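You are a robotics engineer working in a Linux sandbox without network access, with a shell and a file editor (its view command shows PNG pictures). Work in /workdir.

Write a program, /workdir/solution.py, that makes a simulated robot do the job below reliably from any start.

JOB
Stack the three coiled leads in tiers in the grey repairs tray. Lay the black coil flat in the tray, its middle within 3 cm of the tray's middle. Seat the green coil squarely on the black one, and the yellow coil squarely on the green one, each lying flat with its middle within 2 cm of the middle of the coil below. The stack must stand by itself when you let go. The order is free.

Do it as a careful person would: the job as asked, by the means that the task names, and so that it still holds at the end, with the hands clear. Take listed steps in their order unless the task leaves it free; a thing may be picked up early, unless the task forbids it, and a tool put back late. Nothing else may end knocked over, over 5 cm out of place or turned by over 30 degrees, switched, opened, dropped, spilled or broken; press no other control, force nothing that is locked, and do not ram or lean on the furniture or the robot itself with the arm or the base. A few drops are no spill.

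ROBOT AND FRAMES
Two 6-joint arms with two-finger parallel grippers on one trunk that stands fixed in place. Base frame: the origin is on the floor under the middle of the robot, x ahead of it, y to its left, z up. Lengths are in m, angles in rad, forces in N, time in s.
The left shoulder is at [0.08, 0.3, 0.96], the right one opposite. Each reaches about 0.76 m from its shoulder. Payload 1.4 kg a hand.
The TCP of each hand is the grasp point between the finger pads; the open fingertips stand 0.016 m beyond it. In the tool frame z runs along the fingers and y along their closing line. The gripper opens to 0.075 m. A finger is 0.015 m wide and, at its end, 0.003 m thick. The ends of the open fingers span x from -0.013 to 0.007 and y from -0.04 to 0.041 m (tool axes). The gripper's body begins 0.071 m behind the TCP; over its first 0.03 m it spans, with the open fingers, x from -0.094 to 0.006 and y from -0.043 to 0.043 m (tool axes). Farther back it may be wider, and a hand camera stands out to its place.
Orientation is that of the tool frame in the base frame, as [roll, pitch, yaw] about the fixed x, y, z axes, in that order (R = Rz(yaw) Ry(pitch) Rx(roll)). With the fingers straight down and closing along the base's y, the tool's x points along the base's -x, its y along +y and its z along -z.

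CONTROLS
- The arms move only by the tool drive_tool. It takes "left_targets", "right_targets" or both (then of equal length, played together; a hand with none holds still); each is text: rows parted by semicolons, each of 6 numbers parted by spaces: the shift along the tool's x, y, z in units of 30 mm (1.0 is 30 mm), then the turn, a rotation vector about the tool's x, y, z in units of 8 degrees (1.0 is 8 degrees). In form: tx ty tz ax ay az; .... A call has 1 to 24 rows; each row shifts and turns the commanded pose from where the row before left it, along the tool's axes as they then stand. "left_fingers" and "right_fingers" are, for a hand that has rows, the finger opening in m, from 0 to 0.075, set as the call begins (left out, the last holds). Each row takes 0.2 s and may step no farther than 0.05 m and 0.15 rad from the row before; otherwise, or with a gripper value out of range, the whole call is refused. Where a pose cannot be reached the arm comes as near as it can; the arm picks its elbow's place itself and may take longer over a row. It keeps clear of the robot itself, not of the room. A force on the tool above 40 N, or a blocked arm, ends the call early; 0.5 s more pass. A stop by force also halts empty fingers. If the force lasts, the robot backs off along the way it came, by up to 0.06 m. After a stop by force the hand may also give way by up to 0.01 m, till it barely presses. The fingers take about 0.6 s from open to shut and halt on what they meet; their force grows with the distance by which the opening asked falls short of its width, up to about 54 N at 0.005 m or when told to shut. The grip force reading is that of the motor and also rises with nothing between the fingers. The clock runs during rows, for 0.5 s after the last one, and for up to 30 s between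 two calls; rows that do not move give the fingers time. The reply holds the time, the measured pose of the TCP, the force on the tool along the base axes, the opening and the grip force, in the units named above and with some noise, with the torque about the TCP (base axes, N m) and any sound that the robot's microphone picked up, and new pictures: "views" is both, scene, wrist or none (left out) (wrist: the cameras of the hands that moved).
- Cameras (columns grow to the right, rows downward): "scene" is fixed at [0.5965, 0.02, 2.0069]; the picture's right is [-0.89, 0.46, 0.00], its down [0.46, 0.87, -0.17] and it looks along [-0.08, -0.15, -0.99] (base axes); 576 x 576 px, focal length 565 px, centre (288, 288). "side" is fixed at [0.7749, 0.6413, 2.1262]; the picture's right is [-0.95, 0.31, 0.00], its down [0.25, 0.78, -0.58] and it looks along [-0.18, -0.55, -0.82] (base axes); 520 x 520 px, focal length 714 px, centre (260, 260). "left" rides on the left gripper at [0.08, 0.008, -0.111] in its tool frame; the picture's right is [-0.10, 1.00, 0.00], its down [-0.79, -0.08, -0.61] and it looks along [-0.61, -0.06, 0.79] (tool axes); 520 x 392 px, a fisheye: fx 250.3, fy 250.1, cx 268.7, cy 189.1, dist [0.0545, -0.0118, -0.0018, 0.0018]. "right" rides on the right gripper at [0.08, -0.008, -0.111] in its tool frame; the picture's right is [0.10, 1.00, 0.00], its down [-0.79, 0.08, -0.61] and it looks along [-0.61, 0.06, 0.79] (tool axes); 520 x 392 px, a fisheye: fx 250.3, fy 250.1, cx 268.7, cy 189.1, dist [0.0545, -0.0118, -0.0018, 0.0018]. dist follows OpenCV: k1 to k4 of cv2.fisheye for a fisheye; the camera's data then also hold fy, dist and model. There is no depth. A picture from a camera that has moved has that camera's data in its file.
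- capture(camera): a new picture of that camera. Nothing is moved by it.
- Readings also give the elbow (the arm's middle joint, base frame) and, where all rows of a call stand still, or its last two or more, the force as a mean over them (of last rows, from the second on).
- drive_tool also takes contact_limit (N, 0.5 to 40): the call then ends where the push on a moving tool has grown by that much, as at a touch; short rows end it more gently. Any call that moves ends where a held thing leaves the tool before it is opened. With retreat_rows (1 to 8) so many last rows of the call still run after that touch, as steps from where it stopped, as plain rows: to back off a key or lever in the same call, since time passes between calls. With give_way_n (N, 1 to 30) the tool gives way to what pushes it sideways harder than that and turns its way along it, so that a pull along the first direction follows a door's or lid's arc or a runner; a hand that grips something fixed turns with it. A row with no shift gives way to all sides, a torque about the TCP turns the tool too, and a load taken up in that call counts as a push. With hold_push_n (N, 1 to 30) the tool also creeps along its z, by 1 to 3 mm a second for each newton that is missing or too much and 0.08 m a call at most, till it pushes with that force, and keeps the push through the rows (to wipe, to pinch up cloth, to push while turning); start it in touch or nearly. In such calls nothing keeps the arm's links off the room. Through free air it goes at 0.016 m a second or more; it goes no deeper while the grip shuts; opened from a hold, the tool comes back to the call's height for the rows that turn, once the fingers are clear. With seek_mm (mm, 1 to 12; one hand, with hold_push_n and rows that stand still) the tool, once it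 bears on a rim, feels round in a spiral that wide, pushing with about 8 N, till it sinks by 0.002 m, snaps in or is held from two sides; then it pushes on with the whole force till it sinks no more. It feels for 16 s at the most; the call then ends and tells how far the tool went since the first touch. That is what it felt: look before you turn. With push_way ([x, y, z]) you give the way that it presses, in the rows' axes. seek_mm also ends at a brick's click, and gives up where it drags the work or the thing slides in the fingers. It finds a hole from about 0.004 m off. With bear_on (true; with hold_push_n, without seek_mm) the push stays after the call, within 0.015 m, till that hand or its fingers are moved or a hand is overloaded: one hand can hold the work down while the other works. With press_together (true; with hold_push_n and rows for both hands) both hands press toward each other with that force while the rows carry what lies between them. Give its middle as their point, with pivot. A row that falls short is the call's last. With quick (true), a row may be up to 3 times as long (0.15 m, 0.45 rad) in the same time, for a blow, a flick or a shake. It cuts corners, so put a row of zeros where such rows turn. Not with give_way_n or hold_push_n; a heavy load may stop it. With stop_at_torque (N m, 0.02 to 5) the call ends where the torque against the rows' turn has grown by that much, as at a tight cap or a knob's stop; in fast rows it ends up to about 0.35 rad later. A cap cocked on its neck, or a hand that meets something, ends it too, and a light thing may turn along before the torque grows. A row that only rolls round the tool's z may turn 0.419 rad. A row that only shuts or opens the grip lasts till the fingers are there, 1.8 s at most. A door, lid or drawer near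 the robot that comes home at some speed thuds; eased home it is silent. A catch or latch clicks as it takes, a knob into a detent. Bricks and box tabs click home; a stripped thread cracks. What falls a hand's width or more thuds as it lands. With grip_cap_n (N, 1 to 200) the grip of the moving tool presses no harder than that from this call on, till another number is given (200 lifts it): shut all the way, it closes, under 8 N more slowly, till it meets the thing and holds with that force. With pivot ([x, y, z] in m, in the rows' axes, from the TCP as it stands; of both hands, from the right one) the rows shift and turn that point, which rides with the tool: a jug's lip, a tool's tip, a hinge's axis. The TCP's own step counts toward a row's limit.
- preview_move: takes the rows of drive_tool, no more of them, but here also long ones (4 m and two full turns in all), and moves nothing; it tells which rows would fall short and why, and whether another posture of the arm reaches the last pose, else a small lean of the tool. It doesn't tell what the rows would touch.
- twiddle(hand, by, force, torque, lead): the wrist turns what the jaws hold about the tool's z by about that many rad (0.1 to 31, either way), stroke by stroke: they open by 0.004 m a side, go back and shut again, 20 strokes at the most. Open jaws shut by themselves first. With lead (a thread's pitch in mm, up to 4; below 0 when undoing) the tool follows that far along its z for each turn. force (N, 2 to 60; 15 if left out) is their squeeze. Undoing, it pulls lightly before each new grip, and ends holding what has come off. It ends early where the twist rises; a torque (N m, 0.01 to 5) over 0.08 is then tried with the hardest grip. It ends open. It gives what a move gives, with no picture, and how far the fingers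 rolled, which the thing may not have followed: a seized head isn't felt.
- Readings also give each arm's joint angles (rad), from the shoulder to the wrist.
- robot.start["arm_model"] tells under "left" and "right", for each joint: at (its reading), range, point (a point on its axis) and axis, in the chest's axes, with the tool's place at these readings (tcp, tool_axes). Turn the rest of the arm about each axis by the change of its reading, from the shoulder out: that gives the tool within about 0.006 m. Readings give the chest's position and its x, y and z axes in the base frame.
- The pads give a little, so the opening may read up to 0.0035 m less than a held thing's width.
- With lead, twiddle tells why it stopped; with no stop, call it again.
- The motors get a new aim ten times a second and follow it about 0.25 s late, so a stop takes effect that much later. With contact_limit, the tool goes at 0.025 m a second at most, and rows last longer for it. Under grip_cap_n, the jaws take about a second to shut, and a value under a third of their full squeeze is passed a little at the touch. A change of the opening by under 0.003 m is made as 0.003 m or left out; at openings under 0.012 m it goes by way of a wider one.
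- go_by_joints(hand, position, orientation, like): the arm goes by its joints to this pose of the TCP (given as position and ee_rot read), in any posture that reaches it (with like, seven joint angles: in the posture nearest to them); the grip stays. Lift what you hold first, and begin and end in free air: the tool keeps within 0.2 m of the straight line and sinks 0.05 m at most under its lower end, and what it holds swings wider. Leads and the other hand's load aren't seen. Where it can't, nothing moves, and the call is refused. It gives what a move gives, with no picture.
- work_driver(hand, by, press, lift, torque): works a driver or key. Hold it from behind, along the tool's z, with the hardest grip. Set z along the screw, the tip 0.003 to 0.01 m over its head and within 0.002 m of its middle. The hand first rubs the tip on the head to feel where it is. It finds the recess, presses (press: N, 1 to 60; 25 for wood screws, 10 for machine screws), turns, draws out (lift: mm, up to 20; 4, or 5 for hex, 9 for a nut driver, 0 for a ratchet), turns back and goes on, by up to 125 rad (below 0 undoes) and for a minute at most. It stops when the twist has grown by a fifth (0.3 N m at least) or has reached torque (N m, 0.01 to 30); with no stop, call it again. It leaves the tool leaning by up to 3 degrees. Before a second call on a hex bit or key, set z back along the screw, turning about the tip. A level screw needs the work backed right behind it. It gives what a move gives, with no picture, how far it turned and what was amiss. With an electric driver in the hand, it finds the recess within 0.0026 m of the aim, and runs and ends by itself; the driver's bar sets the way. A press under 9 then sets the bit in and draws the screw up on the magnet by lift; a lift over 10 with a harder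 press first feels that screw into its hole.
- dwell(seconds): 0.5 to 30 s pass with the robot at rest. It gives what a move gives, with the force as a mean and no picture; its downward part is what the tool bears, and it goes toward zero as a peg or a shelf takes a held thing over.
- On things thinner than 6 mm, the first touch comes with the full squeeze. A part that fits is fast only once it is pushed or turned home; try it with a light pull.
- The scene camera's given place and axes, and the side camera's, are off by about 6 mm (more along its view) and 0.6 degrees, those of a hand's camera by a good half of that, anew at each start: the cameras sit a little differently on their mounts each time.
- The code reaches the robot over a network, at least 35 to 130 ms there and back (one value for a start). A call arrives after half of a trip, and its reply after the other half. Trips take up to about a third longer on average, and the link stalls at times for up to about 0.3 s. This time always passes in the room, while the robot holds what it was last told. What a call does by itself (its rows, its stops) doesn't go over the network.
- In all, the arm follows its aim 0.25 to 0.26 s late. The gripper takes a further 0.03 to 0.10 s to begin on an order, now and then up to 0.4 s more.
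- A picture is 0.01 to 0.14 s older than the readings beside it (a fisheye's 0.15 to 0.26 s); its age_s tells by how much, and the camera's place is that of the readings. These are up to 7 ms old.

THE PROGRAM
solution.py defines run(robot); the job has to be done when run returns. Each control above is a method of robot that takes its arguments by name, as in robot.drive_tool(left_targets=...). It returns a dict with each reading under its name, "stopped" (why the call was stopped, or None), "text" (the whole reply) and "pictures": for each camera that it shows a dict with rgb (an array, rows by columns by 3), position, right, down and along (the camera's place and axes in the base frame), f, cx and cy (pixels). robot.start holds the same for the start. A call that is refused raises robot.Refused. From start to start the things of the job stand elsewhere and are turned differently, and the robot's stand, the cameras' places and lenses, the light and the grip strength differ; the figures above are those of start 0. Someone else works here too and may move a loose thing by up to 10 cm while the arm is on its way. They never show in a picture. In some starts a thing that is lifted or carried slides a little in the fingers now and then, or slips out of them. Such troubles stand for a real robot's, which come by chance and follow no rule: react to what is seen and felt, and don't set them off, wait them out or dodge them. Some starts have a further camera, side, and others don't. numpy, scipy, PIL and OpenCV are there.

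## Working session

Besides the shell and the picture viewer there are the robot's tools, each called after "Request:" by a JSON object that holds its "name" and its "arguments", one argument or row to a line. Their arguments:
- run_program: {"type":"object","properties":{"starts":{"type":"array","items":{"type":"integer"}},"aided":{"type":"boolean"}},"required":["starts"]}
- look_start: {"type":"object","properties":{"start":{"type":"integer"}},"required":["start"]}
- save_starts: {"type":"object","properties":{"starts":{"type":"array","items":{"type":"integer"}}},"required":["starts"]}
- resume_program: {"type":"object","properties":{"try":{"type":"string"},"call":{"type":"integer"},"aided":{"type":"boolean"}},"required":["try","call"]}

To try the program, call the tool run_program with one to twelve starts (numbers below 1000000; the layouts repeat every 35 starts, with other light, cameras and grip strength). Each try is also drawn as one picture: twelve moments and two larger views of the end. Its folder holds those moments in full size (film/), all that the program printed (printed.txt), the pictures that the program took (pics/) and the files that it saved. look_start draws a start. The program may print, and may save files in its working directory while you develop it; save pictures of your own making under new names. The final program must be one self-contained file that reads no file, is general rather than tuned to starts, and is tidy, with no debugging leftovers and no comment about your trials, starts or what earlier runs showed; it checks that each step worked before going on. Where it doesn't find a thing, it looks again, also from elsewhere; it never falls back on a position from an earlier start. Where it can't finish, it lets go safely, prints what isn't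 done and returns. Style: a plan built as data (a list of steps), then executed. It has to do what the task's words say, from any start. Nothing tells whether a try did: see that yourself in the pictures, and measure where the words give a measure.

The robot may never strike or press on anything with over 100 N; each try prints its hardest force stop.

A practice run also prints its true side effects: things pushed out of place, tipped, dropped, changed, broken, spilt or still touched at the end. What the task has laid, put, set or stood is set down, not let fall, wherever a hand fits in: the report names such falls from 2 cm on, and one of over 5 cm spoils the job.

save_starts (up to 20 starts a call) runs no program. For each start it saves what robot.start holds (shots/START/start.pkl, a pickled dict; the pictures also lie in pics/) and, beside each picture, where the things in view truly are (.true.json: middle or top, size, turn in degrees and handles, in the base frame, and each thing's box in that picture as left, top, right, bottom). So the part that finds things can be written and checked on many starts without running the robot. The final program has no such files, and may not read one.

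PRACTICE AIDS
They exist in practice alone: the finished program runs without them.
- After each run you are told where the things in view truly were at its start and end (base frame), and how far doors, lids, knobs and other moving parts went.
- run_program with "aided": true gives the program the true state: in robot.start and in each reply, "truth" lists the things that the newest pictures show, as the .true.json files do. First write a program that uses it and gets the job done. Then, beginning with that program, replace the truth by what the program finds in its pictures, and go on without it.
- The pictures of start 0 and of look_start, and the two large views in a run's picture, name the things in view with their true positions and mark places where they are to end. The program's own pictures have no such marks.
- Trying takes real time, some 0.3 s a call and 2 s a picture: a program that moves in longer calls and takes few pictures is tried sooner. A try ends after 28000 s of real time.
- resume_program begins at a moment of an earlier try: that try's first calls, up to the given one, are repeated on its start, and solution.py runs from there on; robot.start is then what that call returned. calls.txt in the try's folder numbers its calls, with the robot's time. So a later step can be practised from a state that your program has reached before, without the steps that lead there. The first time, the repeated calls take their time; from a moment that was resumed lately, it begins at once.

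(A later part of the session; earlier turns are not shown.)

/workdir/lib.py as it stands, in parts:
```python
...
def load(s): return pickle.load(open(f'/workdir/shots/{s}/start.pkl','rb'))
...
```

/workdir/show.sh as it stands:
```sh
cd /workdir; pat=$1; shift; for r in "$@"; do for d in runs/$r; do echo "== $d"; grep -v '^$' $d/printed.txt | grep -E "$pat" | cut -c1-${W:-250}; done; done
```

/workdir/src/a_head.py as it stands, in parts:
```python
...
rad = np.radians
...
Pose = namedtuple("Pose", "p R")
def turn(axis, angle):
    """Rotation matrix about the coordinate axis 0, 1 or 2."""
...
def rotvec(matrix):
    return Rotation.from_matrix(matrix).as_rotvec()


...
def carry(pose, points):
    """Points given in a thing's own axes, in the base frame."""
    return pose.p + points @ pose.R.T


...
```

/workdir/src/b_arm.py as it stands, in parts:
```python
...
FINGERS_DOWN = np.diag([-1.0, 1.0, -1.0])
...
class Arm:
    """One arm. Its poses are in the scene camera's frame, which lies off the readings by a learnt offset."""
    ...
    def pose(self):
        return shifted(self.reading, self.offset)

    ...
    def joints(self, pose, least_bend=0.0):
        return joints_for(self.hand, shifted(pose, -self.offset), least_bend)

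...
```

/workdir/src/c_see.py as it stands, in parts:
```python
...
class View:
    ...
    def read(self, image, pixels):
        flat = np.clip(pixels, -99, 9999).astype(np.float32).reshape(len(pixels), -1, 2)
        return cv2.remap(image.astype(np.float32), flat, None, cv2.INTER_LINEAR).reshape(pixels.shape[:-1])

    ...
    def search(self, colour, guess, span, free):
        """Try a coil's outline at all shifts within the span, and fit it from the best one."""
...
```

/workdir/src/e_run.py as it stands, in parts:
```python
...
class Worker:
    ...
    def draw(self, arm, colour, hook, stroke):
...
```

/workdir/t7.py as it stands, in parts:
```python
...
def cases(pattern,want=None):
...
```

```bash
cd /workdir; W=150 sh show.sh 'SURVEY|TAKE|DRAW|LAY|scene|hover|set_down|CHANGED|!!|press|take|go \[6[0-9][0-9] -?[0-9]?[0-9] ' '012_start17' | cut -c1-210; python - <<'E'
exec(open('lib.py').read())
class R: start=load(0)
a=Arm(R,'right')
for x,z,p in ((.38,1.15,20),(.38,1.15,30),(.40,1.2,30),(.42,1.25,35),(.42,1.25,45),(.45,1.3,45),(.45,1.2,25),(.5,1.2,25)):
    P=Pose(np.array([x,-.25,z]),turn(1,-rad(p))@FINGERS_DOWN);print(x,z,p,a.joints(P).round(2),carry(P,np.array([.08,0,-.111])).round(3))
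E
```

```text
== runs/012_start17
SURVEY call 5 t7 tray [718 4]  | black [606 340 915] t0 T[580 335 915] tilt 0 | green [518 -269 915] t0 T[499 -273 915] tilt 0 | yellow [822 -327 915]
 TAKE left black angle 151 pitch 47 reach 0.528
   take -> False w 0.042 err [0 2 42] read z 965 F [5.9, 0.7, 0.4]
SURVEY call 12 t20 tray [718 4]  | green [518 -269 915] t0 T[499 -273 915] tilt 0 | yellow [822 -327 915] t0 T[802 -327 915] tilt 0 | black [559 251 9
 TAKE left black angle 97 pitch 47 reach 0.453
   take -> True w 0.022 err [1 0 2] read z 925 F [2.7, 2.1, 4.0]
 LAY left black tray
    see@37 scene black d [-2 2 0] [ 0.  0. -1.] q0.85 s0.73 [695 13 1004]T[674 12 997] tilt 16
     go [696 74 1005] err [0 1 -2] F [-7.3, 3.0, -3.7] w 0.0195 
    see@39 scene black d [-1 -1 0] [ 0.  1. -1.] q0.75 s0.73 [699 12 999]T[678 10 992] tilt 16
   inhand hover
   set_down [703 11 925] tilt 6 reach 0.665 offset [24 4 0]
     go [699 73 944] err [2 1 1] F [0.0, 0.1, -1.2] w 0.0195 
     go [699 73 928] err [0 0 15] F [-6.4, 1.6, 3.0] w 0.0195 
     go [699 73 983] err [2 1 8] F [-9.3, 4.6, -1.2] w 0.0355 
SURVEY call 48 t68 tray [719 3]  | green [518 -269 915] t0 T[499 -273 915] tilt 0 | yellow [822 -327 915] t0 T[802 -327 915] tilt 0 | black [709 12 91
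 TAKE right green angle -155 pitch 47 reach 0.439
   take -> True w 0.016 err [1 -1 2] read z 925 F [-2.9, -0.1, 0.8]
 LAY right green black
      !! call 73 ['stopped in row 6 (right hand): the held thing left the tool; the commanded pose is now the measured one']
SURVEY call 76 t102 tray [719 3]  | yellow [822 -327 915] t0 T[802 -327 915] tilt 0 | black [709 12 919] t0 T[685 9 919] tilt 0 | green [528 -298 915]
 TAKE right green angle -155 pitch 47 reach 0.430
   take -> True w 0.016 err [1 -1 2] read z 927 F [0.7, -0.6, 1.9]
 LAY right green black
    see@101 scene green d [10 -4 0] [ 0. -0.  0.] q0.72 s0.65 [708 9 1004]T[691 10 988] tilt 35
    see@103 scene green d [2 0 0] [ 0. -0.  1.] q0.69 s0.63 [702 8 1002]T[683 8 986] tilt 33
   inhand hover
   set_down [702 12 961] tilt 12 reach 0.668 offset [28 0 -2]
SURVEY call 112 t150 tray [719 3]  | yellow [822 -327 915] t0 T[802 -327 915] tilt 0 | black [709 12 919] t0 T[685 10 919] tilt 0 | green [712 13 949]
 DRAW right yellow pitch 52 roll 75 [-120 4 0] reach 0.714
     press err [-1 0 0] [-0.  0.  0.] aim [-13 0 -32] F [7.5, -1.0, 3.4]
     press err [1 0 0] [0. 0. 0.] aim [-29 2 -38] F [6.7, 0.3, 2.8]
SURVEY call 138 t187 tray [719 3]  | yellow [699 -321 915] t0 T[681 -322 915] tilt 0 | black [709 12 919] t0 T[685 10 919] tilt 0 | green [712 13 949]
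 TAKE right yellow angle 29 pitch 47 reach 0.599
   take -> True w 0.0177 err [0 2 1] read z 922 F [2.7, -0.5, 3.4]
 LAY right yellow green
    see@165 scene yellow d [1 4 0] [0. 1. 2.] q0.86 s0.75 [699 17 1022]T[678 15 1019] tilt 14
     go [657 46 1021] err [1 -1 -9] F [-3.8, -1.3, -3.6] w 0.0177 
    see@167 scene yellow d [-1 2 0] [-0.  0.  2.] q0.90 s0.73 [703 12 1010]T[681 10 1007] tilt 14
   inhand hover
   set_down [704 13 993] tilt 14 reach 0.674 offset [20 10 1]
     go [658 46 1007] err [1 1 3] F [-6.4, -4.5, -3.7] w 0.0177 
     go [658 46 991] err [-1 0 8] F [5.3, 4.1, 5.1] w 0.0177 
     go [662 48 1041] err [3 -1 3] F [-3.2, -1.0, -2.9] w 0.0348 
SURVEY call 178 t237 tray [719 3]  | black [709 12 919] t0 T[686 10 919] tilt 0 | green [712 13 949] t0 T[691 9 950] tilt 0 | yellow [708 15 979] t0 T
0.38 1.15 20 [ 0.16  0.35  0.66  1.8  -0.06  0.15] [ 0.267 -0.25   1.227]
0.38 1.15 30 [ 0.18  0.1   1.04  1.49 -0.09  0.16] [ 0.255 -0.25   1.206]
0.4 1.2 30 [ 0.17  0.48  0.24  1.91 -0.08  0.15] [ 0.275 -0.25   1.256]
0.42 1.25 35 [ 0.16  0.44  0.24  1.85 -0.09  0.14] [ 0.291 -0.25   1.295]
0.42 1.25 45 [ 0.18  0.4   0.24  1.73 -0.13  0.13] [ 0.285 -0.25   1.272]
0.45 1.3 45 [ 0.16  0.41  0.24  1.71 -0.12  0.12] [ 0.315 -0.25   1.322]
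0.45 1.2 25 [ 0.14  0.58  0.24  1.89 -0.06  0.13] [ 0.331 -0.25   1.267]
0.5 1.2 25 [ 0.12  0.65  0.24  1.82 -0.05  0.11] [ 0.381 -0.25   1.267]
```

```bash
cd /workdir; W=150 sh show.sh '.' '012_start17' | sed -n '/TAKE right green/,/DRAW/p' | grep -v 'go \[[45]' | tail -22; cat > t10.py <<'E'
exec(open('t7.py').read().split("if __name__")[0])
ims=[]
for d,n,v,c,g,a,r,q,tr in cases(sys.argv[1],lambda w,c,n,d:w):
    if a[1][3]!=.1: continue
    f=v.search(c,g,(0.02,0.02,0.02),(0.01,0.01,0.01,0.25,0.25,0.03));print(d,n,c,'old',((r.p-g.p)*1e3).round(),np.degrees(rotvec(r.R@g.R.T)).round(),'%.2f'%q[0],'new',((f.pose.p-g.p)*1e3).round(),np.degrees(rotvec(f.pose.R@g.R.T)).round(),'q%.2f s%.2f'%f[1:])
    ims.append(draw(v,[(c,f.pose,(0,0,255)),(c,g,(255,255,255))],1)[:260])
ims=ims[:9]
while len(ims)%3: ims.append(ims[0]*0)
cv2.imwrite('v/t.png',np.vstack([np.hstack(ims[k:k+3]) for k in range(0,len(ims),3)]))
E
python t10.py 012_start17
```

```text
    see@79 wrist green d [2 1 3] [1. 0. 0.] q0.99 s0.97 
    see@82 wrist green d [0 2 3] [0. 2. 0.] q0.96 s0.77 
    see@85 wrist green d [4 4 0] [ 2. -1.  0.] q0.92 s1.00 
    see@88 wrist green d [-1 2 3] [0. 1. 0.] q0.94 s0.85 
    see@91 wrist green d [1 3 1] [ 1. -0.  0.] q0.90 s0.93 
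    see@94 wrist green d [0 2 2] [1. 0. 0.] q0.95 s0.98 
   take -> True w 0.016 err [1 -1 2] read z 927 F [0.7, -0.6, 1.9]
   inhand grip
    see@98 wrist green d [4 5 0] [ 2. -1.  0.] q0.86 s0.87 
 LAY right green black
    see@101 scene green d [10 -4 0] [ 0. -0.  0.] q0.72 s0.65 [708 9 1004]T[691 10 988] tilt 35
     go [709 -44 1011] err [0 -3 -3] F [-5.0, -3.6, -5.6] w 0.015 
    see@103 scene green d [2 0 0] [ 0. -0.  1.] q0.69 s0.63 [702 8 1002]T[683 8 986] tilt 33
   inhand hover
    see@105 wrist green d [8 -3 -16] [ -1. -16.   0.] q0.94 s0.83 
   set_down [702 12 961] tilt 12 reach 0.668 offset [28 0 -2]
     go [712 -43 980] err [3 -1 23] F [3.2, 1.7, 2.2] w 0.015 
     go [712 -43 964] err [3 -2 28] F [-6.8, -4.1, -0.3] w 0.0147 
     go [712 -42 1022] err [0 -1 14] F [3.1, 1.4, 0.1] w 0.0348 
   lay -> False
SURVEY call 112 t150 tray [719 3]  | yellow [822 -327 915] t0 T[802 -327 915] tilt 0 | black [709 12 919] t0 T[685 10 919] tilt 0 | green [712 13 949]
 DRAW right yellow pitch 52 roll 75 [-120 4 0] reach 0.714
runs/012_start17 34 black old [-0. -2. -2.] [ 0.  2. -0.] 0.88 new [-0. -2. -2.] [ 0.  2. -0.] q0.88 s0.88
runs/012_start17 41 black old [ 5.  0. -2.] [-2. -3.  0.] 0.92 new [ 5. -0. -2.] [-2. -3.  0.] q0.92 s0.82
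runs/012_start17 72 green old [ 4.  4. -1.] [ 3. -1.  0.] 0.92 new [ 4.  5. -2.] [ 4. -1.  0.] q0.88 s0.85
runs/012_start17 98 green old [ 4.  5. -0.] [ 2. -1.  0.] 0.86 new [ 4.  5. -0.] [ 2. -1.  0.] q0.86 s0.87
runs/012_start17 105 green old [  8.  -3. -16.] [ -1. -16.   0.] 0.94 new [  9.  -2. -16.] [ -1. -17.   0.] q0.96 s0.83
runs/012_start17 162 yellow old [ 6.  2. -5.] [ 5. -2.  0.] 0.97 new [ 6.  1. -5.] [ 5. -2.  0.] q0.98 s0.78
runs/012_start17 169 yellow old [ 5.  6. -3.] [7. 1. 0.] 0.94 new [ 6.  6. -3.] [7. 1. 0.] q0.97 s0.78
```

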